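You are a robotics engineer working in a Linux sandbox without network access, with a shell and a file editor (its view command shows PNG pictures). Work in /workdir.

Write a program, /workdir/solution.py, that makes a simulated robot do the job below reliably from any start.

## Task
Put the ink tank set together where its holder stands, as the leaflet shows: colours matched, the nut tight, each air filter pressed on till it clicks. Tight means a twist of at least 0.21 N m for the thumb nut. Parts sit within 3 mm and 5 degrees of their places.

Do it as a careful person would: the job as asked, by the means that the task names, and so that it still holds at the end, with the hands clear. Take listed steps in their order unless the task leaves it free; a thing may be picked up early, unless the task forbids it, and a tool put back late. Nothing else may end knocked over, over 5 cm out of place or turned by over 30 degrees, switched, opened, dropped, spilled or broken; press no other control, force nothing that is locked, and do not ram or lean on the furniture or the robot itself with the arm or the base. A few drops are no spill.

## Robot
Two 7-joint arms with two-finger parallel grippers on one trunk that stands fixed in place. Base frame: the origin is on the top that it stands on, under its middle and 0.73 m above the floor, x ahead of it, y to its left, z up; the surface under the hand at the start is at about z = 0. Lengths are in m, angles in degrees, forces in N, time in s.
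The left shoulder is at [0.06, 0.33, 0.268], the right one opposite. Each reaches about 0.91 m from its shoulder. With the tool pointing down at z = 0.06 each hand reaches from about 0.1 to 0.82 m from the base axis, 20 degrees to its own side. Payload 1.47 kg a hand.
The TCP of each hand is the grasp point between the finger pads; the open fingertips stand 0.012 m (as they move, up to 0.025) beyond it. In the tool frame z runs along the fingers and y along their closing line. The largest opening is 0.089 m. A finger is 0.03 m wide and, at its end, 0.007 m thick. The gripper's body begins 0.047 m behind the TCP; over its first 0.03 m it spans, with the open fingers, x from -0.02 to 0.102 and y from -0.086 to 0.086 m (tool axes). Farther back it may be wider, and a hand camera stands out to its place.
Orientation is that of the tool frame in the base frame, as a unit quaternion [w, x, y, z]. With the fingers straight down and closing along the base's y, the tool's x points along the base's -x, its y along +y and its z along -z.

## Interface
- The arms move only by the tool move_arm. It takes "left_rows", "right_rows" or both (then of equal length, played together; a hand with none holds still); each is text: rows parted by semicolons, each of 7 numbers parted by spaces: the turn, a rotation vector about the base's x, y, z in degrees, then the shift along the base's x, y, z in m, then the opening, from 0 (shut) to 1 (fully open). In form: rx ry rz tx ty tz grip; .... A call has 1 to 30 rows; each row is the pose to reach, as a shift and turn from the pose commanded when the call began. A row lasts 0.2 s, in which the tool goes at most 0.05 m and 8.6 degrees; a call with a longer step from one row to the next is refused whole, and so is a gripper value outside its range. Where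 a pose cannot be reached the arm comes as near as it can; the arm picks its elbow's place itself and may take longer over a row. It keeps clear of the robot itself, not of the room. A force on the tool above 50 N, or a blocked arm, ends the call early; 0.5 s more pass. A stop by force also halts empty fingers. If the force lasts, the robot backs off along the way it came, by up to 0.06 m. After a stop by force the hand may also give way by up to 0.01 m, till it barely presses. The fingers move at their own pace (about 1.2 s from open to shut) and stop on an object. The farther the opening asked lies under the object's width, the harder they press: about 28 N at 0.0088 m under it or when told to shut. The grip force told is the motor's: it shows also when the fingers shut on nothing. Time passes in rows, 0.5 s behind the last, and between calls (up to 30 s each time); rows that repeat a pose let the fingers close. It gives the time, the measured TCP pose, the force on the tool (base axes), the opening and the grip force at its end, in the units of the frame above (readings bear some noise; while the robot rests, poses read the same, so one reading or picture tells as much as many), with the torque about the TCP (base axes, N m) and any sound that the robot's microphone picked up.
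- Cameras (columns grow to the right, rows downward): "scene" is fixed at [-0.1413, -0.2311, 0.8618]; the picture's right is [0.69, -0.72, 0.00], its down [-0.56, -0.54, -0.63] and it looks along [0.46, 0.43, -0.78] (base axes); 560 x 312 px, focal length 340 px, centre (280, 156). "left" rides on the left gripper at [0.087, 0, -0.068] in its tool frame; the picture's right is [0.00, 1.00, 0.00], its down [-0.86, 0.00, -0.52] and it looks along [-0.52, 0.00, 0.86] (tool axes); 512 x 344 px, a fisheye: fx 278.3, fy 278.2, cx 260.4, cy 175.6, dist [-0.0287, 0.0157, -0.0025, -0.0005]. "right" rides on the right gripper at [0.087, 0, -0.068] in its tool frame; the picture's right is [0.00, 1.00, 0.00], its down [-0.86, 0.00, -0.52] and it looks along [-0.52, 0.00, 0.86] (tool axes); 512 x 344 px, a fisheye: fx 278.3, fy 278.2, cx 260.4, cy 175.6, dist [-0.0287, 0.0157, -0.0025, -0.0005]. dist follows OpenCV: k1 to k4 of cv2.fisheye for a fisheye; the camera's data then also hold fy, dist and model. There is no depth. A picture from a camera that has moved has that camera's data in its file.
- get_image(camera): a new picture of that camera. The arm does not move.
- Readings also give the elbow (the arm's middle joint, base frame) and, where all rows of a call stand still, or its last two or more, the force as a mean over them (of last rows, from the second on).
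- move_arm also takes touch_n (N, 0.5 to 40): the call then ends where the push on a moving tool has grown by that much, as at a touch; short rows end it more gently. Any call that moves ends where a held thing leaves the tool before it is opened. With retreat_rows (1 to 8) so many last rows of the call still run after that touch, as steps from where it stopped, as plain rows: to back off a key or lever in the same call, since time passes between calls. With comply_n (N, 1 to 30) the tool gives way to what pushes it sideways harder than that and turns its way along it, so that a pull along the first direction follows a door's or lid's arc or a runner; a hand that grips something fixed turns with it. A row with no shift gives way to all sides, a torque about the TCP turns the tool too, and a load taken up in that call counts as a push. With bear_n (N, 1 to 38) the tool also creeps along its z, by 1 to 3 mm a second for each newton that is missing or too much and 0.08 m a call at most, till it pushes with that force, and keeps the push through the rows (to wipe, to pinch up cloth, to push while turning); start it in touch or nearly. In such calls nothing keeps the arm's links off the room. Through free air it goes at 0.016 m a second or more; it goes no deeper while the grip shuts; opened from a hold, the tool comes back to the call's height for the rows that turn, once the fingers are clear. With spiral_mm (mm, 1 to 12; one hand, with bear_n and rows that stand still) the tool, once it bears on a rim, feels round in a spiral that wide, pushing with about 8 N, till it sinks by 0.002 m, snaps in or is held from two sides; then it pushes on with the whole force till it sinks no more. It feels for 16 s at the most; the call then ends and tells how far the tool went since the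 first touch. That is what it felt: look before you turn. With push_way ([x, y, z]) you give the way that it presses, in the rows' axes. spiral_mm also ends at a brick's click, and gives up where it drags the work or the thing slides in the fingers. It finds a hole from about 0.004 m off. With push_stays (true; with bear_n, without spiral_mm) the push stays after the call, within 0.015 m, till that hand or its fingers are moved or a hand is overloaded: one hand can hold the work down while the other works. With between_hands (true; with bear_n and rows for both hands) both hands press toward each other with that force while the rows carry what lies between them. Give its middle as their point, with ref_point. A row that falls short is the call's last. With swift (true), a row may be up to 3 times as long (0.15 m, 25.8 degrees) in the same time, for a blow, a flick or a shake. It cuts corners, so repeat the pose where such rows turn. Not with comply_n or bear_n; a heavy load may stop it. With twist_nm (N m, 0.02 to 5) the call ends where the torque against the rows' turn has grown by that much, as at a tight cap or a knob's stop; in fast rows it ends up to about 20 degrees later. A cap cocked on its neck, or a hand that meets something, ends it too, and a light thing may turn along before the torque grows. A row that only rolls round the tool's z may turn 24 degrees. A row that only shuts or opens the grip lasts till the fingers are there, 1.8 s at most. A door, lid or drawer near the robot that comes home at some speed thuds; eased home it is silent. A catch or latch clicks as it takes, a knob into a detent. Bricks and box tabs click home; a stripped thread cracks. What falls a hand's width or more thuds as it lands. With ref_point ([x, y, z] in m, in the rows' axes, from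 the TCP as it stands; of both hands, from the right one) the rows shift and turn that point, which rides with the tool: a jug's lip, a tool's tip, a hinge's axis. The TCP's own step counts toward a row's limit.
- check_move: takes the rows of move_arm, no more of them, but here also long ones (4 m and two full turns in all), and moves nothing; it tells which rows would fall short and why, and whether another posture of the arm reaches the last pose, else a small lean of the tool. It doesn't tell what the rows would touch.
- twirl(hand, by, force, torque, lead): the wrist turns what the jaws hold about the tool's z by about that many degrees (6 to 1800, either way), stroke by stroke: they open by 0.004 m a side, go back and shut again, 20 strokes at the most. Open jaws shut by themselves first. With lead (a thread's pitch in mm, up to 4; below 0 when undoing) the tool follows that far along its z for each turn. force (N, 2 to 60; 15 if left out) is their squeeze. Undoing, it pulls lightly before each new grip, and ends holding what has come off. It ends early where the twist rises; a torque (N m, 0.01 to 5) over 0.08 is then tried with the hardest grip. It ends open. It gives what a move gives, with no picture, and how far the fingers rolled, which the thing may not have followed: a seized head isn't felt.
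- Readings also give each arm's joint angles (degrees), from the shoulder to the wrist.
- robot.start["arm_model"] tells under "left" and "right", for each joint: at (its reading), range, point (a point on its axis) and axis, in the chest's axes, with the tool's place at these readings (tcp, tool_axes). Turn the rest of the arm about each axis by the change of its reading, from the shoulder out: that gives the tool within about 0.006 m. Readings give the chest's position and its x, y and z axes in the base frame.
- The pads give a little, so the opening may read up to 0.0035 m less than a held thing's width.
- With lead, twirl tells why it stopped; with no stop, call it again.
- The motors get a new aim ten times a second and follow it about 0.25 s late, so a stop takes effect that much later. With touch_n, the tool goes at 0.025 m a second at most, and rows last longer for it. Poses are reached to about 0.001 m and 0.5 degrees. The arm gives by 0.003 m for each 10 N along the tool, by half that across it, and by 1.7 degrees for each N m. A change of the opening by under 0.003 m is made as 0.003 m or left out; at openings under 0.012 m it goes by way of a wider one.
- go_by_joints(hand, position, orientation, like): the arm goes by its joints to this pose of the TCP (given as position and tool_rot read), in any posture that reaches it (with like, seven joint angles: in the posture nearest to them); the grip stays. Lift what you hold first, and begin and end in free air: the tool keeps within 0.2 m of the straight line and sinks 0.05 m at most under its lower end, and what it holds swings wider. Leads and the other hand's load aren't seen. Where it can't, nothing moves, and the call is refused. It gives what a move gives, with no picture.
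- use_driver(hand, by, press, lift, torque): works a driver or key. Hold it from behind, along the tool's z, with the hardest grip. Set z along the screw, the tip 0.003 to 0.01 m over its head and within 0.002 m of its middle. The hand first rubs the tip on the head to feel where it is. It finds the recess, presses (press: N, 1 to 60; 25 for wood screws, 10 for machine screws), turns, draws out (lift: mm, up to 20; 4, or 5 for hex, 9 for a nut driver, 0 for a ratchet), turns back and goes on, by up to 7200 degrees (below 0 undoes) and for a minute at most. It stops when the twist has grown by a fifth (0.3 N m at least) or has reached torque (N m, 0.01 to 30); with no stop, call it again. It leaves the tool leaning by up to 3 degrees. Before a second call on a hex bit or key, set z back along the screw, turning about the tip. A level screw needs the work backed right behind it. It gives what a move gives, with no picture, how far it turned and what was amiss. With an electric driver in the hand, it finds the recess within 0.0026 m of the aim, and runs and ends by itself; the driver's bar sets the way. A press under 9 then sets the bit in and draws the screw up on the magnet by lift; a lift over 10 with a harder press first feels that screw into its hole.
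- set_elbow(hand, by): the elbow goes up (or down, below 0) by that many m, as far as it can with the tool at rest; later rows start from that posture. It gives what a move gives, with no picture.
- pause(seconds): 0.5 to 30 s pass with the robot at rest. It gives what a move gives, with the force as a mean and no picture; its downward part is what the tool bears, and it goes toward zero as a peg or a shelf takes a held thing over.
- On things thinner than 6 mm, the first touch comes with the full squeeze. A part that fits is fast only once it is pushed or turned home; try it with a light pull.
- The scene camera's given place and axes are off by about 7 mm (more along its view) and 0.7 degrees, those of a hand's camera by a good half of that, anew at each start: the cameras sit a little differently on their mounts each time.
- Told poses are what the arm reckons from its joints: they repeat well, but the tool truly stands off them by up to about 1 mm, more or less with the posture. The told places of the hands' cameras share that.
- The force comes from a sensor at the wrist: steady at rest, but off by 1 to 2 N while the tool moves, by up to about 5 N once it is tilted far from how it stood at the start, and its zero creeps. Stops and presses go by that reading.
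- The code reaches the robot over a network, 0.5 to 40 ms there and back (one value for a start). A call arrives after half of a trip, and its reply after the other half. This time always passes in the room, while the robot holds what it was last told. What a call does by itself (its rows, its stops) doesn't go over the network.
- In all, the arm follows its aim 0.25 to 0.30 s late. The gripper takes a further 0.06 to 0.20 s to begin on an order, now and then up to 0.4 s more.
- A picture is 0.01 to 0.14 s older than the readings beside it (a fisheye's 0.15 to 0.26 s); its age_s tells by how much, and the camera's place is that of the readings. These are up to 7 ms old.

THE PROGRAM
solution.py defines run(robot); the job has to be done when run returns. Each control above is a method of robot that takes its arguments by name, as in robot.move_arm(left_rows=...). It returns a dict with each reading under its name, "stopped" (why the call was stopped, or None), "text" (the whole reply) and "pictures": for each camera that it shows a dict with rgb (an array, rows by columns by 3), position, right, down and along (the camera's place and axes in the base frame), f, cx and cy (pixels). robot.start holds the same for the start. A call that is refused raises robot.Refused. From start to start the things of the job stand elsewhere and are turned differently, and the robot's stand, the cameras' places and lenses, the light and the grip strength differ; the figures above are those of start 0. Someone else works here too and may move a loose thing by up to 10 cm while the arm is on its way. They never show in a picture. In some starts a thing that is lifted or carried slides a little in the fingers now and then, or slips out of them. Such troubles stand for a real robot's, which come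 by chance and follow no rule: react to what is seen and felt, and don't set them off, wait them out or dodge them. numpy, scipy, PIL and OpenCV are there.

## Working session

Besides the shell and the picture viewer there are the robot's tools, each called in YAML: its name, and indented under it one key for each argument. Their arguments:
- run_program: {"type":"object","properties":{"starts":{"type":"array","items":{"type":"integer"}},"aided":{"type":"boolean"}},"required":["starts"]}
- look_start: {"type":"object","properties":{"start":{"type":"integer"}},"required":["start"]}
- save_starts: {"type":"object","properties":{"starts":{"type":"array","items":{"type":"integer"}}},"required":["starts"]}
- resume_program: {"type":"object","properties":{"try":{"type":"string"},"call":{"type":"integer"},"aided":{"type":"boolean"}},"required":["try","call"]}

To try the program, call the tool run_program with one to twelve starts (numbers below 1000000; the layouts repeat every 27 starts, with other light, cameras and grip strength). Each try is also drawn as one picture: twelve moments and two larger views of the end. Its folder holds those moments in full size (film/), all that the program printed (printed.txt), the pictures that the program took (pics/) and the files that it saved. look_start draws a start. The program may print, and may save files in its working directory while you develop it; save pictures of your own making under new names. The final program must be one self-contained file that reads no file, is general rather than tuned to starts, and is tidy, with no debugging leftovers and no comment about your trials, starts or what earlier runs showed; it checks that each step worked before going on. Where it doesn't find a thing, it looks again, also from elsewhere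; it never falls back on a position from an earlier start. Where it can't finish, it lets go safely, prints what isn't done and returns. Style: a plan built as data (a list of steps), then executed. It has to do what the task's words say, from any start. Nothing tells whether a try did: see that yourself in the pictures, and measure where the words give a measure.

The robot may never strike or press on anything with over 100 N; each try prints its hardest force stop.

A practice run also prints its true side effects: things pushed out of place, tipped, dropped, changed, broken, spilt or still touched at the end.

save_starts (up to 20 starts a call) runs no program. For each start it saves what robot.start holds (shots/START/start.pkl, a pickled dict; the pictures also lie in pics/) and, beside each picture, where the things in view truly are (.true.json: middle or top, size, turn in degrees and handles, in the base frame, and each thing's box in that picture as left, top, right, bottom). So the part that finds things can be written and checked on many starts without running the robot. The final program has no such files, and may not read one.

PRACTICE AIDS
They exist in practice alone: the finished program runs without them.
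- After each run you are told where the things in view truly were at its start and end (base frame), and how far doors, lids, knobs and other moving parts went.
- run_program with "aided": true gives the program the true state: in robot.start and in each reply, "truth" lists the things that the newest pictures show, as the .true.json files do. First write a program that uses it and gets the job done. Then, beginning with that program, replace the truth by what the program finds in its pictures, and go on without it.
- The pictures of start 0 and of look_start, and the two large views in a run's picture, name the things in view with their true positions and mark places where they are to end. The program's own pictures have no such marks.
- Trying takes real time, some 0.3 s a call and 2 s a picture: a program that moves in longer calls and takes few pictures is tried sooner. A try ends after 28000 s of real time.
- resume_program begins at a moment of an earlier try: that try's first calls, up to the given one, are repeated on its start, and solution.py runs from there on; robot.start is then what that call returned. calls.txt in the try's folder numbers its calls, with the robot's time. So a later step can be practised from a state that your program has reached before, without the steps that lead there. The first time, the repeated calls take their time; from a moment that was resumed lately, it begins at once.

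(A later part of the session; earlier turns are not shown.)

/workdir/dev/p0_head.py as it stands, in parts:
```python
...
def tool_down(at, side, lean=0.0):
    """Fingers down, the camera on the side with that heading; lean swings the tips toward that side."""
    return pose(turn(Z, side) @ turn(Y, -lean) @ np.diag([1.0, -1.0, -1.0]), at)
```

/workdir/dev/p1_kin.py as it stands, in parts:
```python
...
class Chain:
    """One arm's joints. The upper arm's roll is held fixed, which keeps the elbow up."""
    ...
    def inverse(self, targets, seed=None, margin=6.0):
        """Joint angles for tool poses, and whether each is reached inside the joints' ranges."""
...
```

run_program:
  starts: [0]

```text
start 0: the program ran to its end; ended at 48 s after 62 calls; force stops 0; side effects: none; picture: runs/005_start0/film.png
truly, at the start (base frame, m): cyan ink tank middle [0.392, 0.107, 0.059], turned -162.0 degrees; magenta ink tank middle [0.319, 0.479, 0.059], turned 83.0 degrees; yellow ink tank middle [0.398, 0.495, 0.059], turned 32.0 degrees; black ink tank middle [0.305, 0.611, 0.017], turned 105.0 degrees; clamp bar middle [0.232, -0.065, 0.026], turned -90.0 degrees; cyan air filter middle [0.29, -0.129, 0.02], turned 146.0 degrees; magenta air filter middle [0.373, 0.196, 0.02], turned -94.0 degrees; yellow air filter middle [0.296, -0.035, 0.02], turned -148.0 degrees; black air filter middle [0.419, -0.152, 0.02], turned 17.0 degrees; thumb nut middle [0.305, 0.01, 0.023], turned -180.0 degrees; leaflet middle [0.635, 0.175, 0.133], turned -90.0 degrees; blue project board middle [0.355, 0.175, 0.011], turned -90.0 degrees; tank holder middle [0.262, 0.175, 0.064], turned -90.0 degrees
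truly, at the end (base frame, m): cyan ink tank middle [0.392, 0.107, 0.059], turned -162.0 degrees; magenta ink tank middle [0.319, 0.479, 0.059], turned 83.0 degrees; yellow ink tank middle [0.398, 0.495, 0.059], turned 32.0 degrees; black ink tank middle [0.305, 0.611, 0.017], turned 105.0 degrees; clamp bar middle [0.232, -0.065, 0.026], turned -90.0 degrees; cyan air filter middle [0.29, -0.129, 0.02], turned 146.0 degrees; magenta air filter middle [0.373, 0.196, 0.02], turned -94.0 degrees; yellow air filter middle [0.296, -0.035, 0.02], turned -148.0 degrees; black air filter middle [0.419, -0.152, 0.02], turned 17.0 degrees; thumb nut middle [0.305, 0.01, 0.023], turned -180.0 degrees
 -25.   0. 171.   0.  50.   0.]] every row is in reach
-15 0 0.16 [[-90. -34.   0. 176.   0.  53.   0.]] every row is in reach
-15 0 0.13 [[-90. -46.   0. 182.   0.  59.   0.]] every row is in reach
-15 0 0.1 [[-90. -62.   0. 187.   0.  70.   0.]] every row is in reach
left [ True] t 42.6 [0.06   0.6301 0.2   ] [0.0601, 0.63, 0.1997] [-90.  -18.8   0.  138.8   0.   75.  -90. ] [-85.9, -18.8, -3.9, 138.8, -1.0, 75.0, -88.9] None
-15 90 0.22 [[-90. -18.   0. 165.   0.  48. -90.]] every row is in reach
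-15 90 0.19 [[-90. -26.   0. 171.   0.  50. -90.]] every row is in reach
-15 90 0.16 [[-90. -34.   0. 176.   0.  53. -90.]] every row is in reach
-15 90 0.13 [[-90. -46.   0. 182.   0.  59. -90.]] every row is in reach
-15 90 0.1 [[-90. -62.   0. 187.   0.  70. -90.]] left hand would fall short: row 1 (row 1: the arm would meet the robot's body; short by 0.038 m and 0.0 degrees; no clear posture reaches the last pose from here)
left [ True] t 45.1 [0.06   0.6301 0.2   ] [0.0599, 0.6299, 0.1999] [-90.   -5.3   0.  126.8   0.   88.5   0. ] [-90.5, -5.4, 0.6, 126.9, -0.1, 88.4, 0.0] None
-30 0 0.22 [[-90.  -4.   0. 152.   0.  61.   0.]] every row is in reach
-30 0 0.19 [[-90.  -9.   0. 158.   0.  61.   0.]] every row is in reach
-30 0 0.16 [[-90. -15.   0. 164.   0.  61.   0.]] every row is in reach
-30 0 0.13 [[-90. -22.   0. 170.   0.  62.   0.]] every row is in reach
-30 0 0.1 [[-90. -30.   0. 175.   0.  65.   0.]] every row is in reach
left [ True] t 47.6 [0.06   0.6301 0.2   ] [0.0602, 0.6296, 0.1994] [-90.   -5.3   0.  126.8   0.   88.5 -90. ] [-84.4, -5.2, -5.4, 126.8, -0.3, 88.6, -89.7] None
-30 90 0.22 [[-90.  -4.   0. 152.   0.  61. -90.]] every row is in reach
-30 90 0.19 [[-90.  -9.   0. 158.   0.  61. -90.]] every row is in reach
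-30 90 0.16 [[-90. -15.   0. 164.   0.  61. -90.]] every row is in reach
-30 90 0.13 [[-90. -22.   0. 170.   0.  62. -90.]] every row is in reach
-30 90 0.1 [[-90. -30.   0. 175.   0.  65. -90.]] left hand would fall short: row 1 (row 1: the arm would meet the robot's body; short by 0.021 m and 0.0 degrees; no clear posture reaches the last pose from here)
{'stopped': None, 'text': "left hand would fall short: row 1 (row 1: the arm would meet the robot's body; short by 0.021 m and 0.0 degrees; no clear posture reaches the last pose from here)", 'left hand would fall short': "row 1 (row 1: the arm would meet the robot's body; short by 0.021 m and 0.0 degrees; no clear posture reaches the last pose from here)", 'pictures': {}}
```

```bash
cd /workdir/runs/005_start0; grep -v -e '^left_' -e '^right_' -e '^chest' printed.txt | cut -c1-230 | head -32;  python3 -c "
import pickle
from PIL import Image
L=pickle.load(open('log.pkl','rb'))
W=Image.new('RGB',(512*3,344*3))
for k,e in enumerate(L): W.paste(Image.fromarray(e['pic']['rgb']),(512*(k%3),344*(k//3)))
W.save('/tmp/m0.png')
"
```

```text
right [ True] t 3.5 [ 0.41   -0.3299  0.3   ] [0.4098, -0.3302, 0.3001] [  0.  -25.2   0.  129.3   0.   75.8  -0. ] [-0.9, -25.3, 0.6, 129.4, 0.5, 75.7, -0.3] None
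clock: 3.5
left [ True] t 7.2 [0.4464 0.4336 0.3   ] [0.4463, 0.4337, 0.3005] [-15.  -21.7   0.  128.7  -0.   65.1   0. ] [-14.3, -21.8, -0.6, 128.7, -0.2, 65.0, 0.3] None
left [ True] t 9.8 [0.4237 0.1201 0.3   ] [0.4232, 0.1188, 0.3] [ 30.  -17.8   0.  125.3  -0.   64.5   0. ] [29.1, -17.9, 0.9, 125.4, 0.2, 64.3, -0.1] None
left [ True] t 12.2 [0.24   0.0183 0.3   ] [0.2397, 0.0183, 0.2997] [ 60.  -29.9   0.  135.   -0.   66.9   0. ] [60.0, -29.9, 0.0, 135.0, 0.1, 66.9, -0.1] None
left [ True] t 16.2 [0.4464 0.4336 0.3   ] [0.4463, 0.4336, 0.2998] [-15.  -21.7   0.  128.7  -0.   65.1   0. ] [-14.4, -21.8, -0.7, 128.8, 0.0, 65.0, -0.1] None
left [ True] t 19.7 [0.2206 0.6745 0.3   ] [0.2211, 0.6744, 0.3] [-65.  -25.8   0.  131.9  -0.   65.9   0. ] [-65.0, -25.7, 0.0, 131.9, 0.2, 65.8, -0.1] None
right [ True] t 22.6 [ 0.4547 -0.1863  0.3   ] [0.4545, -0.1865, 0.2998] [ 20.  -17.8   0.  125.3   0.   64.5  -0. ] [20.7, -17.9, -0.7, 125.4, -0.1, 64.4, 0.1] None
right [ True] t 25.6 [0.3685 0.0378 0.3   ] [0.3697, 0.037, 0.3] [ 50.   -6.2   0.  114.    0.   64.2  -0. ] [46.7, -6.0, 2.9, 113.8, 0.6, 64.4, -0.5] None
right [ True] t 28.6 [0.1687 0.0758 0.3   ] [0.1698, 0.0755, 0.2997] [ 75.  -17.8   0.  125.3   0.   64.5  -0. ] [72.2, -17.7, 2.4, 125.2, 0.8, 64.6, -0.9] None
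right [ True] t 32.5 [ 0.41   -0.3299  0.3   ] [0.4107, -0.33, 0.2998] [  0.  -25.2   0.  129.3   0.   75.8  -0. ] [0.1, -25.0, -0.1, 129.2, 0.0, 75.8, 0.0] None
left [ True] t 34.4 [0.06   0.6301 0.2   ] [0.0608, 0.6308, 0.2006] [-90.  -32.6   0.  151.3  -0.   61.3   0. ] [-87.7, -32.4, -2.0, 151.0, -1.2, 61.5, 1.0] None
0 0 0.22 [[-90. -33.   0. 178.  -0.  35.   0.]] every row is in reach
0 0 0.19 [[-90. -45.   0. 184.  -0.  42.   0.]] every row is in reach
0 0 0.16 [[-90. -63.   0. 189.  -0.  54.   0.]] left hand would fall short: row 1 (row 1: joint 4 at its end (1 is at the shoulder); short by 0.008 m and 0.0 degrees; another posture of the arm reaches the last pose)
0 0 0.13 [[-90. -96.   0. 196.   0.  80.   0.]] left hand would fall short: row 1 (row 1: joint 2, 4 at its end (1 is at the shoulder); short by 0.031 m and 0.0 degrees; another posture of the arm reaches the last pose)
0 0 0.1 [[ -90. -138.    0.  200.    0.  118.    0.]] left hand would fall short: row 1 (row 1: joint 2, 4 at its end (1 is at the shoulder); short by 0.056 m and 0.0 degrees; no clear posture reaches the last pose from here; it d
left [ True] t 37.6 [0.06   0.6301 0.2   ] [0.06, 0.63, 0.2005] [-90.  -32.6   0.  151.3  -0.   61.4 -90. ] [-86.5, -32.8, -3.2, 151.3, -2.0, 61.3, -88.2] None
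0 90 0.22 [[-90. -33.   0. 178.  -0.  35. -90.]] every row is in reach
0 90 0.19 [[-90. -45.   0. 184.  -0.  42. -90.]] every row is in reach
0 90 0.16 [[-90. -63.   0. 190.  -0.  54. -90.]] left hand would fall short: row 1 (row 1: joint 4 at its end (1 is at the shoulder); short by 0.008 m and 0.0 degrees; another posture of the arm reaches the last pose)
0 90 0.13 [[-90. -96.   0. 196.   0.  80. -90.]] left hand would fall short: row 1 (row 1: joint 2, 4 at its end (1 is at the shoulder); short by 0.031 m and 0.0 degrees; no clear posture reaches the last pose from here; it does w
0 90 0.1 [[ -90. -138.    0.  200.    0.  118.  -90.]] left hand would fall short: row 1 (row 1: the arm would meet the robot's body; short by 0.064 m and 0.0 degrees; no clear posture reaches the last pose from here)
left [ True] t 40.1 [0.06   0.6301 0.2   ] [0.06, 0.6305, 0.2005] [-90.  -18.8   0.  138.8   0.   75.    0. ] [-90.4, -18.7, 0.3, 138.7, 0.2, 75.1, 0.0] None
-15 0 0.22 [[-90. -18.   0. 165.   0.  48.   0.]] every row is in reach
-15 0 0.19 [[-90. -25.   0. 171.   0.  50.   0.]] every row is in reach
-15 0 0.16 [[-90. -34.   0. 176.   0.  53.   0.]] every row is in reach
-15 0 0.13 [[-90. -46.   0. 182.   0.  59.   0.]] every row is in reach
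-15 0 0.1 [[-90. -62.   0. 187.   0.  70.   0.]] every row is in reach
left [ True] t 42.6 [0.06   0.6301 0.2   ] [0.0601, 0.63, 0.1997] [-90.  -18.8   0.  138.8   0.   75.  -90. ] [-85.9, -18.8, -3.9, 138.8, -1.0, 75.0, -88.9] None
-15 90 0.22 [[-90. -18.   0. 165.   0.  48. -90.]] every row is in reach
-15 90 0.19 [[-90. -26.   0. 171.   0.  50. -90.]] every row is in reach
```

View /tmp/m0.png

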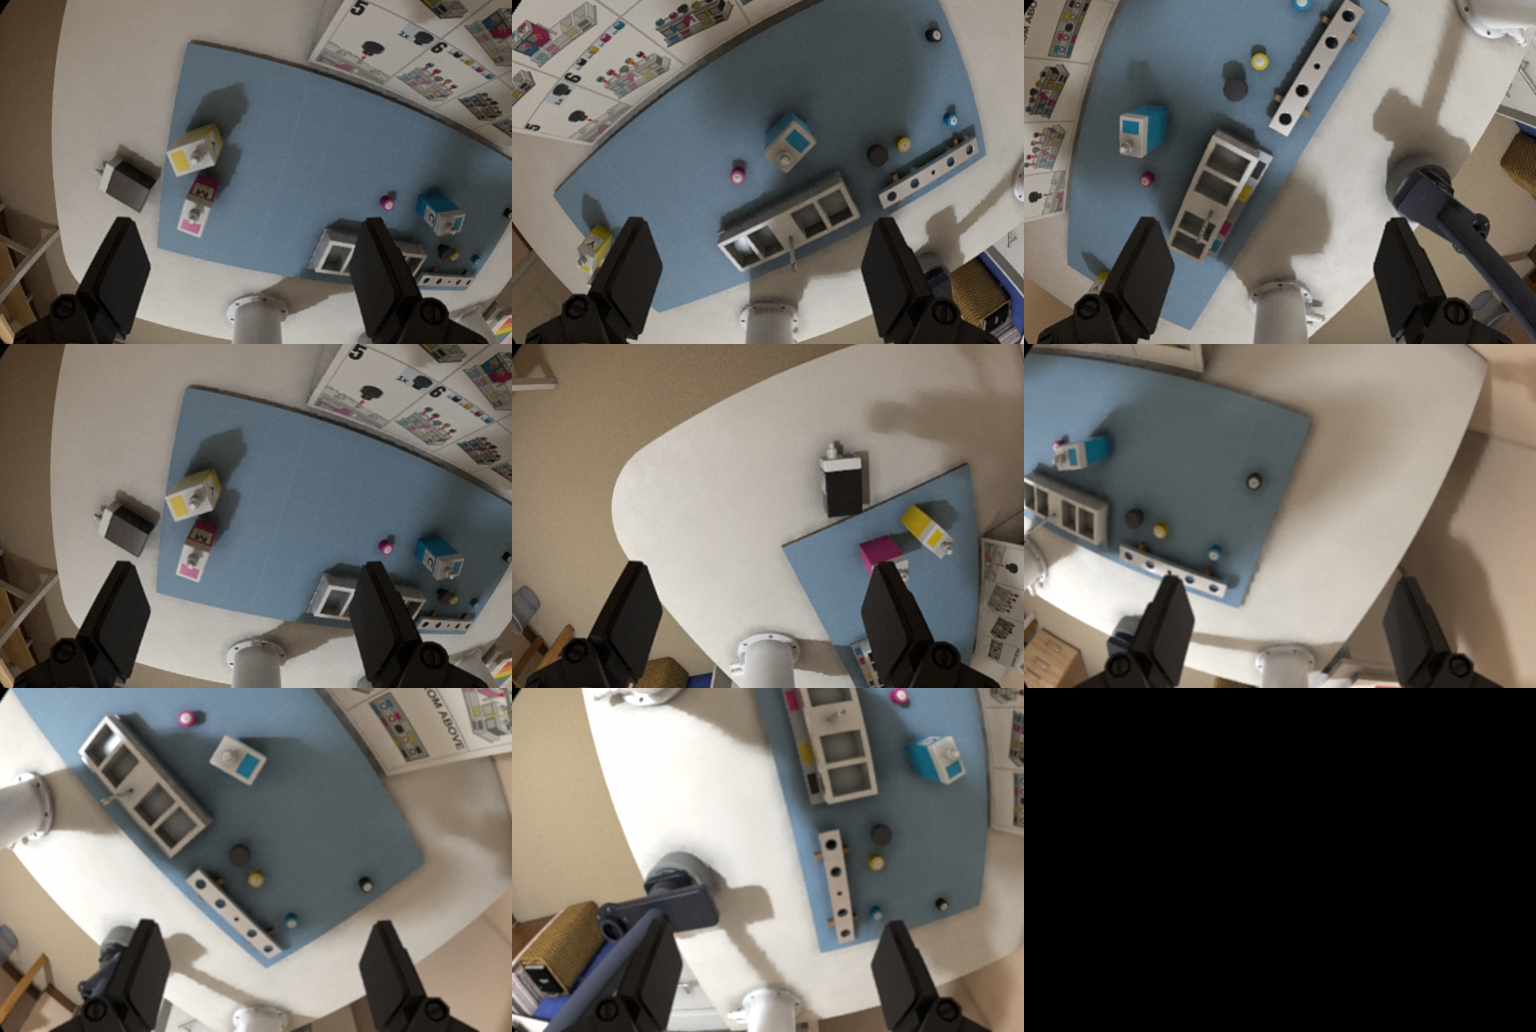

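```bash
cd /workdir
cat > dev/e4.py <<'EOF'
import pickle, time
def run(robot):
    LOG=[]
    ch={h:Chain(robot.start,h) for h in ('left','right')}
    def goj(h,T):
        q,ok=ch[h].inverse(T)
        x,y,z,w=Rotation.from_matrix(T[:3,:3]).as_quat()
        try:
            return robot.go_by_joints(hand=h,position=list(T[:3,3]),orientation=[w,x,y,z],like=list(q[0]))
        except robot.Refused as e:
            print('refused',h,T[:3,3].round(3),q.round(0),ok,e); return
    def polar(h,az,r,z,rel=0,lean=0):
        c=ch[h].shoulder
        return tool_down([c[0]+r*math.cos(math.radians(az)),c[1]+r*math.sin(math.radians(az)),z],az+rel,lean)
    def snap(h,tag):
        o=robot.pause(seconds=0.5); im=robot.get_image(camera=h)
        LOG.append(dict(cam=h,tag=tag,read={k:v for k,v in o.items() if k!='pictures'},pic=im['pictures'][h]))
    H=[t for t in robot.start['truth'] if t['name']=='tank holder']
    H=np.array(H[0]['centre'] if H else [0.262,0.175,0])[:2]
    robot.move_arm(left_rows='0 0 0 0 0 0 0.25',right_rows='0 0 0 0 0 0 0.25')
    goj('right',polar('right',0,0.35,0.3))
    for az,r in ((65,.36),(15,.38),(-60,.36)):
        goj('left',polar('left',az,r,0.3,0,0)); snap('left','survey')
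    for side in (90,0,-90,-170):
        goj('left',tool_down([H[0],H[1],0.19],side)); snap('left','holder')
    goj('left',polar('left',10,.35,0.3)); goj('left',polar('left',55,.35,0.3))
    for az,r in ((20,.42),(48,.5),(78,.46)):
        goj('right',polar('right',az,r,0.3,0,0)); snap('right','survey')
    for side in (180,90,0,-70):
        goj('right',tool_down([H[0],H[1],0.19],side)); snap('right','holder')
    pickle.dump(LOG,open('log.pkl','wb'))
EOF
cat dev/p0_head.py dev/p1_kin.py dev/e4.py > solution.py
```

```text
(no output)
```

run_program:
  starts: [0,4,7,8,11,13,14,15,16,17,24,26]
  aided: true

```text
start 0: the program ran to its end; ended at 59 s after 46 calls; force stops 0; side effects: none; picture: runs/006_start0/film.png
truly, at the start (base frame, m): cyan ink tank middle [0.392, 0.107, 0.059], turned -162.0 degrees; magenta ink tank middle [0.319, 0.479, 0.059], turned 83.0 degrees; yellow ink tank middle [0.398, 0.495, 0.059], turned 32.0 degrees; black ink tank middle [0.305, 0.611, 0.017], turned 105.0 degrees; clamp bar middle [0.232, -0.065, 0.026], turned -90.0 degrees; cyan air filter middle [0.29, -0.129, 0.02], turned 146.0 degrees; magenta air filter middle [0.373, 0.196, 0.02], turned -94.0 degrees; yellow air filter middle [0.296, -0.035, 0.02], turned -148.0 degrees; black air filter middle [0.419, -0.152, 0.02], turned 17.0 degrees; thumb nut middle [0.305, 0.01, 0.023], turned -180.0 degrees; leaflet middle [0.635, 0.175, 0.133], turned -90.0 degrees; blue project board middle [0.355, 0.175, 0.011], turned -90.0 degrees; tank holder middle [0.262, 0.175, 0.064], turned -90.0 degrees
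truly, at the end (base frame, m): cyan ink tank middle [0.392, 0.107, 0.059], turned -162.0 degrees; magenta ink tank middle [0.319, 0.479, 0.059], turned 83.0 degrees; yellow ink tank middle [0.398, 0.495, 0.059], turned 32.0 degrees; black ink tank middle [0.305, 0.611, 0.017], turned 105.0 degrees; clamp bar middle [0.232, -0.065, 0.026], turned -90.0 degrees; cyan air filter middle [0.29, -0.129, 0.02], turned 146.0 degrees; magenta air filter middle [0.373, 0.196, 0.02], turned -94.0 degrees; yellow air filter middle [0.296, -0.035, 0.02], turned -148.0 degrees; black air filter middle [0.419, -0.152, 0.02], turned 17.0 degrees; thumb nut middle [0.305, 0.01, 0.023], turned -180.0 degrees; tank holder middle [0.262, 0.175, 0.064], turned -90.0 degrees; blue project board middle [0.355, 0.175, 0.011], turned -90.0 degrees; leaflet middle [0.635, 0.175, 0.133], turned -90.0 degrees

start 4: the program ran to its end; ended at 62 s after 46 calls; force stops 0; side effects: none; picture: runs/006_start4/film.png
truly, at the start (base frame, m): cyan ink tank middle [0.352, 0.307, 0.059], turned -110.0 degrees; magenta ink tank middle [0.254, 0.487, 0.059], turned -93.0 degrees; yellow ink tank middle [0.429, 0.415, 0.059], turned -137.0 degrees; black ink tank middle [0.324, 0.449, 0.059], turned -69.0 degrees; clamp bar middle [0.232, -0.065, 0.026], turned -90.0 degrees; cyan air filter middle [0.289, -0.209, 0.01], turned 3.0 degrees; magenta air filter middle [0.412, 0.051, 0.02], turned 125.0 degrees; yellow air filter middle [0.31, -0.09, 0.02], turned -33.0 degrees; black air filter middle [0.454, -0.079, 0.02], turned 146.0 degrees; thumb nut middle [0.147, 0.023, 0.014], turned 137.0 degrees; blue project board middle [0.355, 0.175, 0.011], turned -90.0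 degrees; tank holder middle [0.262, 0.175, 0.064], turned -90.0 degrees; leaflet middle [0.642, 0.175, 0.133], turned -89.0 degrees
truly, at the end (base frame, m): cyan ink tank middle [0.352, 0.307, 0.059], turned -110.0 degrees; magenta ink tank middle [0.254, 0.487, 0.059], turned -93.0 degrees; yellow ink tank middle [0.429, 0.415, 0.059], turned -137.0 degrees; black ink tank middle [0.324, 0.449, 0.059], turned -69.0 degrees; clamp bar middle [0.232, -0.065, 0.026], turned -90.0 degrees; cyan air filter middle [0.289, -0.209, 0.01], turned 3.0 degrees; magenta air filter middle [0.412, 0.051, 0.02], turned 125.0 degrees; yellow air filter middle [0.31, -0.09, 0.02], turned -33.0 degrees; black air filter middle [0.454, -0.079, 0.02], turned 146.0 degrees; thumb nut middle [0.147, 0.023, 0.014], turned 137.0 degrees; tank holder middle [0.262, 0.175, 0.064], turned -90.0 degrees; blue project board middle [0.355, 0.175, 0.011], turned -90.0 degrees; leaflet middle [0.642, 0.175, 0.133], turned -89.0 degrees

start 7: the program ran to its end; ended at 61 s after 46 calls; force stops 0; side effects: none; picture: runs/006_start7/film.png
truly, at the start (base frame, m): cyan ink tank middle [0.354, 0.089, 0.059], turned -177.0 degrees; magenta ink tank middle [0.261, 0.573, 0.05], turned -121.0 degrees; yellow ink tank middle [0.345, 0.425, 0.059], turned 166.0 degrees; black ink tank middle [0.186, 0.492, 0.059], turned -180.0 degrees; clamp bar middle [0.232, -0.065, 0.026], turned -90.0 degrees; cyan air filter middle [0.277, -0.17, 0.02], turned -144.0 degrees; magenta air filter middle [0.336, 0.164, 0.02], turned -107.0 degrees; yellow air filter middle [0.133, -0.062, 0.01], turned 106.0 degrees; black air filter middle [0.357, -0.118, 0.02], turned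 -101.0 degrees; thumb nut middle [0.175, 0.013, 0.014], turned -19.0 degrees; leaflet middle [0.642, 0.165, 0.133], turned -90.0 degrees; blue project board middle [0.355, 0.175, 0.011], turned -90.0 degrees; tank holder middle [0.262, 0.175, 0.064], turned -90.0 degrees
truly, at the end (base frame, m): cyan ink tank middle [0.354, 0.089, 0.059], turned -177.0 degrees; magenta ink tank middle [0.261, 0.573, 0.05], turned -121.0 degrees; yellow ink tank middle [0.345, 0.425, 0.059], turned 166.0 degrees; black ink tank middle [0.186, 0.492, 0.059], turned -180.0 degrees; clamp bar middle [0.232, -0.065, 0.026], turned -90.0 degrees; cyan air filter middle [0.277, -0.17, 0.02], turned -144.0 degrees; magenta air filter middle [0.336, 0.164, 0.02], turned -107.0 degrees; yellow air filter middle [0.133, -0.062, 0.01], turned 106.0 degrees; black air filter middle [0.357, -0.118, 0.02], turned -101.0 degrees; thumb nut middle [0.175, 0.013, 0.014], turned -19.0 degrees; tank holder middle [0.262, 0.175, 0.064], turned -90.0 degrees; blue project board middle [0.355, 0.175, 0.011], turned -90.0 degrees; leaflet middle [0.642, 0.165, 0.133], turned -90.0 degrees

start 8: the program ran to its end; ended at 60 s after 46 calls; force stops 0; side effects: none; picture: runs/006_start8/film.png
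truly, at the start (base frame, m): cyan ink tank middle [0.363, 0.34, 0.059], turned 12.0 degrees; magenta ink tank middle [0.287, 0.507, 0.059], turned -82.0 degrees; yellow ink tank middle [0.399, 0.473, 0.059], turned 79.0 degrees; black ink tank middle [0.32, 0.423, 0.059], turned 107.0 degrees; clamp bar middle [0.232, -0.065, 0.026], turned -90.0 degrees; cyan air filter middle [0.319, -0.182, 0.02], turned -95.0 degrees; magenta air filter middle [0.384, 0.275, 0.02], turned 67.0 degrees; yellow air filter middle [0.124, -0.008, 0.011], turned -106.0 degrees; black air filter middle [0.407, -0.099, 0.02], turned -115.0 degrees; thumb nut middle [0.166, -0.054, 0.015], turned 90.0 degrees; blue project board middle [0.355, 0.175, 0.011], turned -90.0 degrees; tank holder middle [0.262, 0.175, 0.064], turned -90.0 degrees; leaflet middle [0.64, 0.174, 0.133], turned -91.0 degrees
truly, at the end (base frame, m): cyan ink tank middle [0.363, 0.34, 0.059], turned 12.0 degrees; magenta ink tank middle [0.287, 0.507, 0.059], turned -82.0 degrees; yellow ink tank middle [0.399, 0.473, 0.059], turned 79.0 degrees; black ink tank middle [0.32, 0.423, 0.059], turned 107.0 degrees; clamp bar middle [0.232, -0.065, 0.026], turned -90.0 degrees; cyan air filter middle [0.319, -0.182, 0.02], turned -95.0 degrees; magenta air filter middle [0.384, 0.275, 0.02], turned 67.0 degrees; yellow air filter middle [0.124, -0.008, 0.011], turned -106.0 degrees; black air filter middle [0.407, -0.099, 0.02], turned -115.0 degrees; thumb nut middle [0.166, -0.054, 0.015], turned 90.0 degrees; tank holder middle [0.262, 0.175, 0.064], turned -90.0 degrees; blue project board middle [0.355, 0.175, 0.011], turned -90.0 degrees; leaflet middle [0.64, 0.174, 0.133], turned -91.0 degrees

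start 11: the program ran to its end; ended at 58 s after 46 calls; force stops 0; side effects: none; picture: runs/006_start11/film.png
truly, at the start (base frame, m): cyan ink tank middle [0.413, 0.375, 0.059], turned -29.0 degrees; magenta ink tank middle [0.201, 0.438, 0.059], turned -18.0 degrees; yellow ink tank middle [0.377, 0.496, 0.059], turned -121.0 degrees; black ink tank middle [0.114, 0.563, 0.025], turned 63.0 degrees; clamp bar middle [0.232, -0.065, 0.026], turned -90.0 degrees; cyan air filter middle [0.3, -0.145, 0.02], turned 81.0 degrees; magenta air filter middle [0.388, -0.048, 0.02], turned 146.0 degrees; yellow air filter middle [0.305, -0.055, 0.02], turned 180.0 degrees; black air filter middle [0.383, -0.168, 0.02], turned -53.0 degrees; thumb nut middle [0.171, 0.067, 0.014], turned -34.0 degrees; blue project board middle [0.355, 0.175, 0.011], turned -90.0 degrees; tank holder middle [0.262, 0.175, 0.064], turned -90.0 degrees; leaflet middle [0.635, 0.175, 0.133], turned -90.0 degrees
truly, at the end (base frame, m): cyan ink tank middle [0.413, 0.375, 0.059], turned -29.0 degrees; magenta ink tank middle [0.201, 0.438, 0.059], turned -18.0 degrees; yellow ink tank middle [0.377, 0.496, 0.059], turned -121.0 degrees; black ink tank middle [0.114, 0.563, 0.025], turned 63.0 degrees; clamp bar middle [0.232, -0.065, 0.026], turned -90.0 degrees; cyan air filter middle [0.3, -0.145, 0.02], turned 81.0 degrees; magenta air filter middle [0.388, -0.048, 0.02], turned 146.0 degrees; yellow air filter middle [0.305, -0.055, 0.02], turned 180.0 degrees; black air filter middle [0.383, -0.168, 0.02], turned -53.0 degrees; thumb nut middle [0.171, 0.067, 0.014], turned -34.0 degrees; tank holder middle [0.262, 0.175, 0.064], turned -90.0 degrees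; blue project board middle [0.355, 0.175, 0.011], turned -90.0 degrees; leaflet middle [0.635, 0.175, 0.133], turned -90.0 degrees

start 13: the program ran to its end; ended at 63 s after 46 calls; force stops 0; side effects: none; picture: runs/006_start13/film.png
truly, at the start (base frame, m): cyan ink tank middle [0.427, 0.126, 0.059], turned 59.0 degrees; magenta ink tank middle [0.219, 0.358, 0.059], turned 179.0 degrees; yellow ink tank middle [0.42, 0.489, 0.059], turned -171.0 degrees; black ink tank middle [0.251, 0.516, 0.059], turned -121.0 degrees; clamp bar middle [0.232, -0.065, 0.026], turned -90.0 degrees; cyan air filter middle [0.305, -0.115, 0.02], turned 180.0 degrees; magenta air filter middle [0.341, 0.107, 0.02], turned -135.0 degrees; yellow air filter middle [0.143, -0.036, 0.01], turned 176.0 degrees; black air filter middle [0.426, -0.053, 0.02], turned -72.0 degrees; thumb nut middle [0.11, 0.235, 0.014], turned 82.0 degrees; blue project board middle [0.355, 0.175, 0.011], turned -90.0 degrees; tank holder middle [0.262, 0.175, 0.064], turned -90.0 degrees; leaflet middle [0.643, 0.133, 0.133], turned -90.0 degrees
truly, at the end (base frame, m): cyan ink tank middle [0.427, 0.126, 0.059], turned 59.0 degrees; magenta ink tank middle [0.219, 0.358, 0.059], turned 179.0 degrees; yellow ink tank middle [0.42, 0.489, 0.059], turned -171.0 degrees; black ink tank middle [0.251, 0.516, 0.059], turned -121.0 degrees; clamp bar middle [0.232, -0.065, 0.026], turned -90.0 degrees; cyan air filter middle [0.305, -0.115, 0.02], turned 180.0 degrees; magenta air filter middle [0.341, 0.107, 0.02], turned -135.0 degrees; yellow air filter middle [0.143, -0.036, 0.01], turned 176.0 degrees; black air filter middle [0.426, -0.053, 0.02], turned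 -72.0 degrees; thumb nut middle [0.11, 0.235, 0.014], turned 82.0 degrees; tank holder middle [0.262, 0.175, 0.064], turned -90.0 degrees; blue project board middle [0.355, 0.175, 0.011], turned -90.0 degrees; leaflet middle [0.643, 0.133, 0.133], turned -90.0 degrees

start 14: the program ran to its end; ended at 59 s after 46 calls; force stops 0; side effects: none; picture: runs/006_start14/film.png
truly, at the start (base frame, m): cyan ink tank middle [0.412, 0.301, 0.059], turned -167.0 degrees; magenta ink tank middle [0.12, 0.462, 0.017], turned -126.0 degrees; yellow ink tank middle [0.361, 0.431, 0.059], turned 7.0 degrees; black ink tank middle [0.161, 0.369, 0.05], turned 18.0 degrees; clamp bar middle [0.232, -0.065, 0.026], turned -90.0 degrees; cyan air filter middle [0.315, -0.181, 0.02], turned -147.0 degrees; magenta air filter middle [0.404, 0.073, 0.02], turned 25.0 degrees; yellow air filter middle [0.19, 0.188, 0.02], turned 157.0 degrees; black air filter middle [0.416, -0.082, 0.02], turned 127.0 degrees; thumb nut middle [0.149, 0.034, 0.014], turned -98.0 degrees; leaflet middle [0.635, 0.175, 0.133], turned -90.0 degrees; blue project board middle [0.355, 0.175, 0.011], turned -90.0 degrees; tank holder middle [0.262, 0.175, 0.064], turned -90.0 degrees
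truly, at the end (base frame, m): cyan ink tank middle [0.412, 0.301, 0.059], turned -167.0 degrees; magenta ink tank middle [0.12, 0.462, 0.017], turned -126.0 degrees; yellow ink tank middle [0.361, 0.431, 0.059], turned 7.0 degrees; black ink tank middle [0.161, 0.369, 0.05], turned 18.0 degrees; clamp bar middle [0.232, -0.065, 0.026], turned -90.0 degrees; cyan air filter middle [0.315, -0.181, 0.02], turned -147.0 degrees; magenta air filter middle [0.404, 0.073, 0.02], turned 25.0 degrees; yellow air filter middle [0.19, 0.188, 0.02], turned 157.0 degrees; black air filter middle [0.416, -0.082, 0.02], turned 127.0 degrees; thumb nut middle [0.149, 0.034, 0.014], turned -98.0 degrees; tank holder middle [0.262, 0.175, 0.064], turned -90.0 degrees; blue project board middle [0.355, 0.175, 0.011], turned -90.0 degrees; leaflet middle [0.635, 0.175, 0.133], turned -90.0 degrees

start 15: the program ran to its end; ended at 61 s after 46 calls; force stops 0; side effects: none; picture: runs/006_start15/film.png
truly, at the start (base frame, m): cyan ink tank middle [0.358, 0.115, 0.059], turned 108.0 degrees; magenta ink tank middle [0.304, 0.518, 0.059], turned -49.0 degrees; yellow ink tank middle [0.448, 0.446, 0.059], turned 123.0 degrees; black ink tank middle [0.168, 0.428, 0.056], turned -56.0 degrees; clamp bar middle [0.232, -0.065, 0.026], turned -90.0 degrees; cyan air filter middle [0.305, -0.115, 0.02], turned 180.0 degrees; magenta air filter middle [0.449, -0.046, 0.02], turned 43.0 degrees; yellow air filter middle [0.108, 0.108, 0.011], turned -91.0 degrees; black air filter middle [0.338, -0.157, 0.02], turned 125.0 degrees; thumb nut middle [0.104, 0.026, 0.014], turned -23.0 degrees; blue project board middle [0.355, 0.175, 0.011], turned -90.0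 degrees; tank holder middle [0.262, 0.175, 0.064], turned -90.0 degrees; leaflet middle [0.635, 0.175, 0.133], turned -90.0 degrees
truly, at the end (base frame, m): cyan ink tank middle [0.358, 0.115, 0.059], turned 108.0 degrees; magenta ink tank middle [0.304, 0.518, 0.059], turned -49.0 degrees; yellow ink tank middle [0.448, 0.446, 0.059], turned 123.0 degrees; black ink tank middle [0.168, 0.428, 0.056], turned -56.0 degrees; clamp bar middle [0.232, -0.065, 0.026], turned -90.0 degrees; cyan air filter middle [0.305, -0.115, 0.02], turned 180.0 degrees; magenta air filter middle [0.449, -0.046, 0.02], turned 43.0 degrees; yellow air filter middle [0.108, 0.108, 0.011], turned -91.0 degrees; black air filter middle [0.338, -0.157, 0.02], turned 125.0 degrees; thumb nut middle [0.104, 0.026, 0.014], turned -23.0 degrees; tank holder middle [0.262, 0.175, 0.064], turned -90.0 degrees; blue project board middle [0.355, 0.175, 0.011], turned -90.0 degrees; leaflet middle [0.635, 0.175, 0.133], turned -90.0 degrees

start 16: the program ran to its end; ended at 59 s after 46 calls; force stops 0; side effects: none; picture: runs/006_start16/film.png
truly, at the start (base frame, m): cyan ink tank middle [0.424, 0.237, 0.059], turned 39.0 degrees; magenta ink tank middle [0.29, 0.478, 0.059], turned -26.0 degrees; yellow ink tank middle [0.41, 0.435, 0.059], turned 119.0 degrees; black ink tank middle [0.274, 0.605, 0.017], turned 132.0 degrees; clamp bar middle [0.232, -0.065, 0.026], turned -90.0 degrees; cyan air filter middle [0.133, -0.143, 0.011], turned -88.0 degrees; magenta air filter middle [0.355, 0.117, 0.02], turned 77.0 degrees; yellow air filter middle [0.17, -0.056, 0.011], turned -178.0 degrees; black air filter middle [0.38, -0.12, 0.02], turned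 125.0 degrees; thumb nut middle [0.062, 0.172, 0.014], turned 71.0 degrees; leaflet middle [0.635, 0.137, 0.133], turned -90.0 degrees; blue project board middle [0.355, 0.175, 0.011], turned -90.0 degrees; tank holder middle [0.262, 0.175, 0.064], turned -90.0 degrees
truly, at the end (base frame, m): cyan ink tank middle [0.424, 0.237, 0.059], turned 39.0 degrees; magenta ink tank middle [0.29, 0.478, 0.059], turned -26.0 degrees; yellow ink tank middle [0.41, 0.435, 0.059], turned 119.0 degrees; black ink tank middle [0.274, 0.605, 0.017], turned 132.0 degrees; clamp bar middle [0.232, -0.065, 0.026], turned -90.0 degrees; cyan air filter middle [0.133, -0.143, 0.011], turned -88.0 degrees; magenta air filter middle [0.355, 0.117, 0.02], turned 77.0 degrees; yellow air filter middle [0.17, -0.056, 0.011], turned -178.0 degrees; black air filter middle [0.38, -0.12, 0.02], turned 125.0 degrees; thumb nut middle [0.062, 0.172, 0.014], turned 71.0 degrees; tank holder middle [0.262, 0.175, 0.064], turned -90.0 degrees; blue project board middle [0.355, 0.175, 0.011], turned -90.0 degrees; leaflet middle [0.635, 0.137, 0.133], turned -90.0 degrees

start 17: the program ran to its end; ended at 58 s after 46 calls; force stops 0; side effects: none; picture: runs/006_start17/film.png
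truly, at the start (base frame, m): cyan ink tank middle [0.351, 0.264, 0.059], turned 0.0 degrees; magenta ink tank middle [0.065, 0.439, 0.025], turned 99.0 degrees; yellow ink tank middle [0.315, 0.535, 0.059], turned 10.0 degrees; black ink tank middle [0.256, 0.541, 0.059], turned -167.0 degrees; clamp bar middle [0.182, -0.065, 0.026], turned -90.0 degrees; cyan air filter middle [0.095, -0.122, 0.011], turned 64.0 degrees; magenta air filter middle [0.404, 0.212, 0.02], turned 106.0 degrees; yellow air filter middle [0.096, 0.194, 0.011], turned 87.0 degrees; black air filter middle [0.326, -0.15, 0.02], turned -71.0 degrees; thumb nut middle [0.125, 0.045, 0.014], turned 157.0 degrees; leaflet middle [0.585, 0.175, 0.133], turned -90.0 degrees; blue project board middle [0.305, 0.175, 0.011], turned -90.0 degrees; tank holder middle [0.212, 0.175, 0.064], turned -90.0 degrees
truly, at the end (base frame, m): cyan ink tank middle [0.351, 0.264, 0.059], turned 0.0 degrees; magenta ink tank middle [0.065, 0.439, 0.025], turned 99.0 degrees; yellow ink tank middle [0.315, 0.535, 0.059], turned 10.0 degrees; black ink tank middle [0.256, 0.541, 0.059], turned -167.0 degrees; clamp bar middle [0.182, -0.065, 0.026], turned -90.0 degrees; cyan air filter middle [0.095, -0.122, 0.011], turned 64.0 degrees; magenta air filter middle [0.404, 0.212, 0.02], turned 106.0 degrees; yellow air filter middle [0.096, 0.194, 0.011], turned 87.0 degrees; black air filter middle [0.326, -0.15, 0.02], turned -71.0 degrees; thumb nut middle [0.125, 0.045, 0.014], turned 157.0 degrees; tank holder middle [0.212, 0.175, 0.064], turned -90.0 degrees; blue project board middle [0.305, 0.175, 0.011], turned -90.0 degrees; leaflet middle [0.585, 0.175, 0.133], turned -90.0 degrees

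start 24: the program ran to its end; ended at 60 s after 46 calls; force stops 0; side effects: none; picture: runs/006_start24/film.png
truly, at the start (base frame, m): cyan ink tank middle [0.399, 0.222, 0.059], turned 16.0 degrees; magenta ink tank middle [0.239, 0.412, 0.059], turned -174.0 degrees; yellow ink tank middle [0.428, 0.463, 0.059], turned 160.0 degrees; black ink tank middle [0.118, 0.481, 0.017], turned -32.0 degrees; clamp bar middle [0.232, -0.065, 0.026], turned -90.0 degrees; cyan air filter middle [0.297, -0.139, 0.02], turned -4.0 degrees; magenta air filter middle [0.414, -0.024, 0.02], turned -11.0 degrees; yellow air filter middle [0.174, -0.027, 0.011], turned 75.0 degrees; black air filter middle [0.347, -0.149, 0.02], turned -115.0 degrees; thumb nut middle [0.127, 0.181, 0.014], turned 98.0 degrees; tank holder middle [0.262, 0.175, 0.064], turned -90.0 degrees; blue project board middle [0.355, 0.175, 0.011], turned -90.0 degrees; leaflet middle [0.642, 0.199, 0.133], turned -91.0 degrees
truly, at the end (base frame, m): cyan ink tank middle [0.399, 0.222, 0.059], turned 16.0 degrees; magenta ink tank middle [0.239, 0.412, 0.059], turned -174.0 degrees; yellow ink tank middle [0.428, 0.463, 0.059], turned 160.0 degrees; black ink tank middle [0.118, 0.481, 0.017], turned -32.0 degrees; clamp bar middle [0.232, -0.065, 0.026], turned -90.0 degrees; cyan air filter middle [0.297, -0.139, 0.02], turned -4.0 degrees; magenta air filter middle [0.414, -0.024, 0.02], turned -11.0 degrees; yellow air filter middle [0.174, -0.027, 0.011], turned 75.0 degrees; black air filter middle [0.347, -0.149, 0.02], turned -115.0 degrees; thumb nut middle [0.127, 0.181, 0.014], turned 98.0 degrees; tank holder middle [0.262, 0.175, 0.064], turned -90.0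 degrees; blue project board middle [0.355, 0.175, 0.011], turned -90.0 degrees; leaflet middle [0.642, 0.199, 0.133], turned -91.0 degrees

start 26: the program ran to its end; ended at 61 s after 46 calls; force stops 0; side effects: none; picture: runs/006_start26/film.png
truly, at the start (base frame, m): cyan ink tank middle [0.451, 0.315, 0.059], turned -122.0 degrees; magenta ink tank middle [0.229, 0.388, 0.059], turned 65.0 degrees; yellow ink tank middle [0.434, 0.419, 0.059], turned -128.0 degrees; black ink tank middle [0.303, 0.542, 0.059], turned 53.0 degrees; clamp bar middle [0.232, -0.065, 0.026], turned -90.0 degrees; cyan air filter middle [0.3, -0.165, 0.02], turned 85.0 degrees; magenta air filter middle [0.387, 0.139, 0.02], turned -52.0 degrees; yellow air filter middle [0.149, 0.19, 0.011], turned -16.0 degrees; black air filter middle [0.423, -0.128, 0.02], turned -161.0 degrees; thumb nut middle [0.187, 0.071, 0.023], turned 178.0 degrees; leaflet middle [0.635, 0.175, 0.133], turned -90.0 degrees; blue project board middle [0.355, 0.175, 0.011], turned -90.0 degrees; tank holder middle [0.262, 0.175, 0.064], turned -90.0 degrees
truly, at the end (base frame, m): cyan ink tank middle [0.451, 0.315, 0.059], turned -122.0 degrees; magenta ink tank middle [0.229, 0.388, 0.059], turned 65.0 degrees; yellow ink tank middle [0.434, 0.419, 0.059], turned -128.0 degrees; black ink tank middle [0.303, 0.542, 0.059], turned 53.0 degrees; clamp bar middle [0.232, -0.065, 0.026], turned -90.0 degrees; cyan air filter middle [0.3, -0.165, 0.02], turned 85.0 degrees; magenta air filter middle [0.387, 0.139, 0.02], turned -52.0 degrees; yellow air filter middle [0.149, 0.19, 0.011], turned -16.0 degrees; black air filter middle [0.423, -0.128, 0.02], turned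 -161.0 degrees; thumb nut middle [0.187, 0.071, 0.023], turned 178.0 degrees; tank holder middle [0.262, 0.175, 0.064], turned -90.0 degrees; blue project board middle [0.355, 0.175, 0.011], turned -90.0 degrees; leaflet middle [0.635, 0.175, 0.133], turned -90.0 degrees
```

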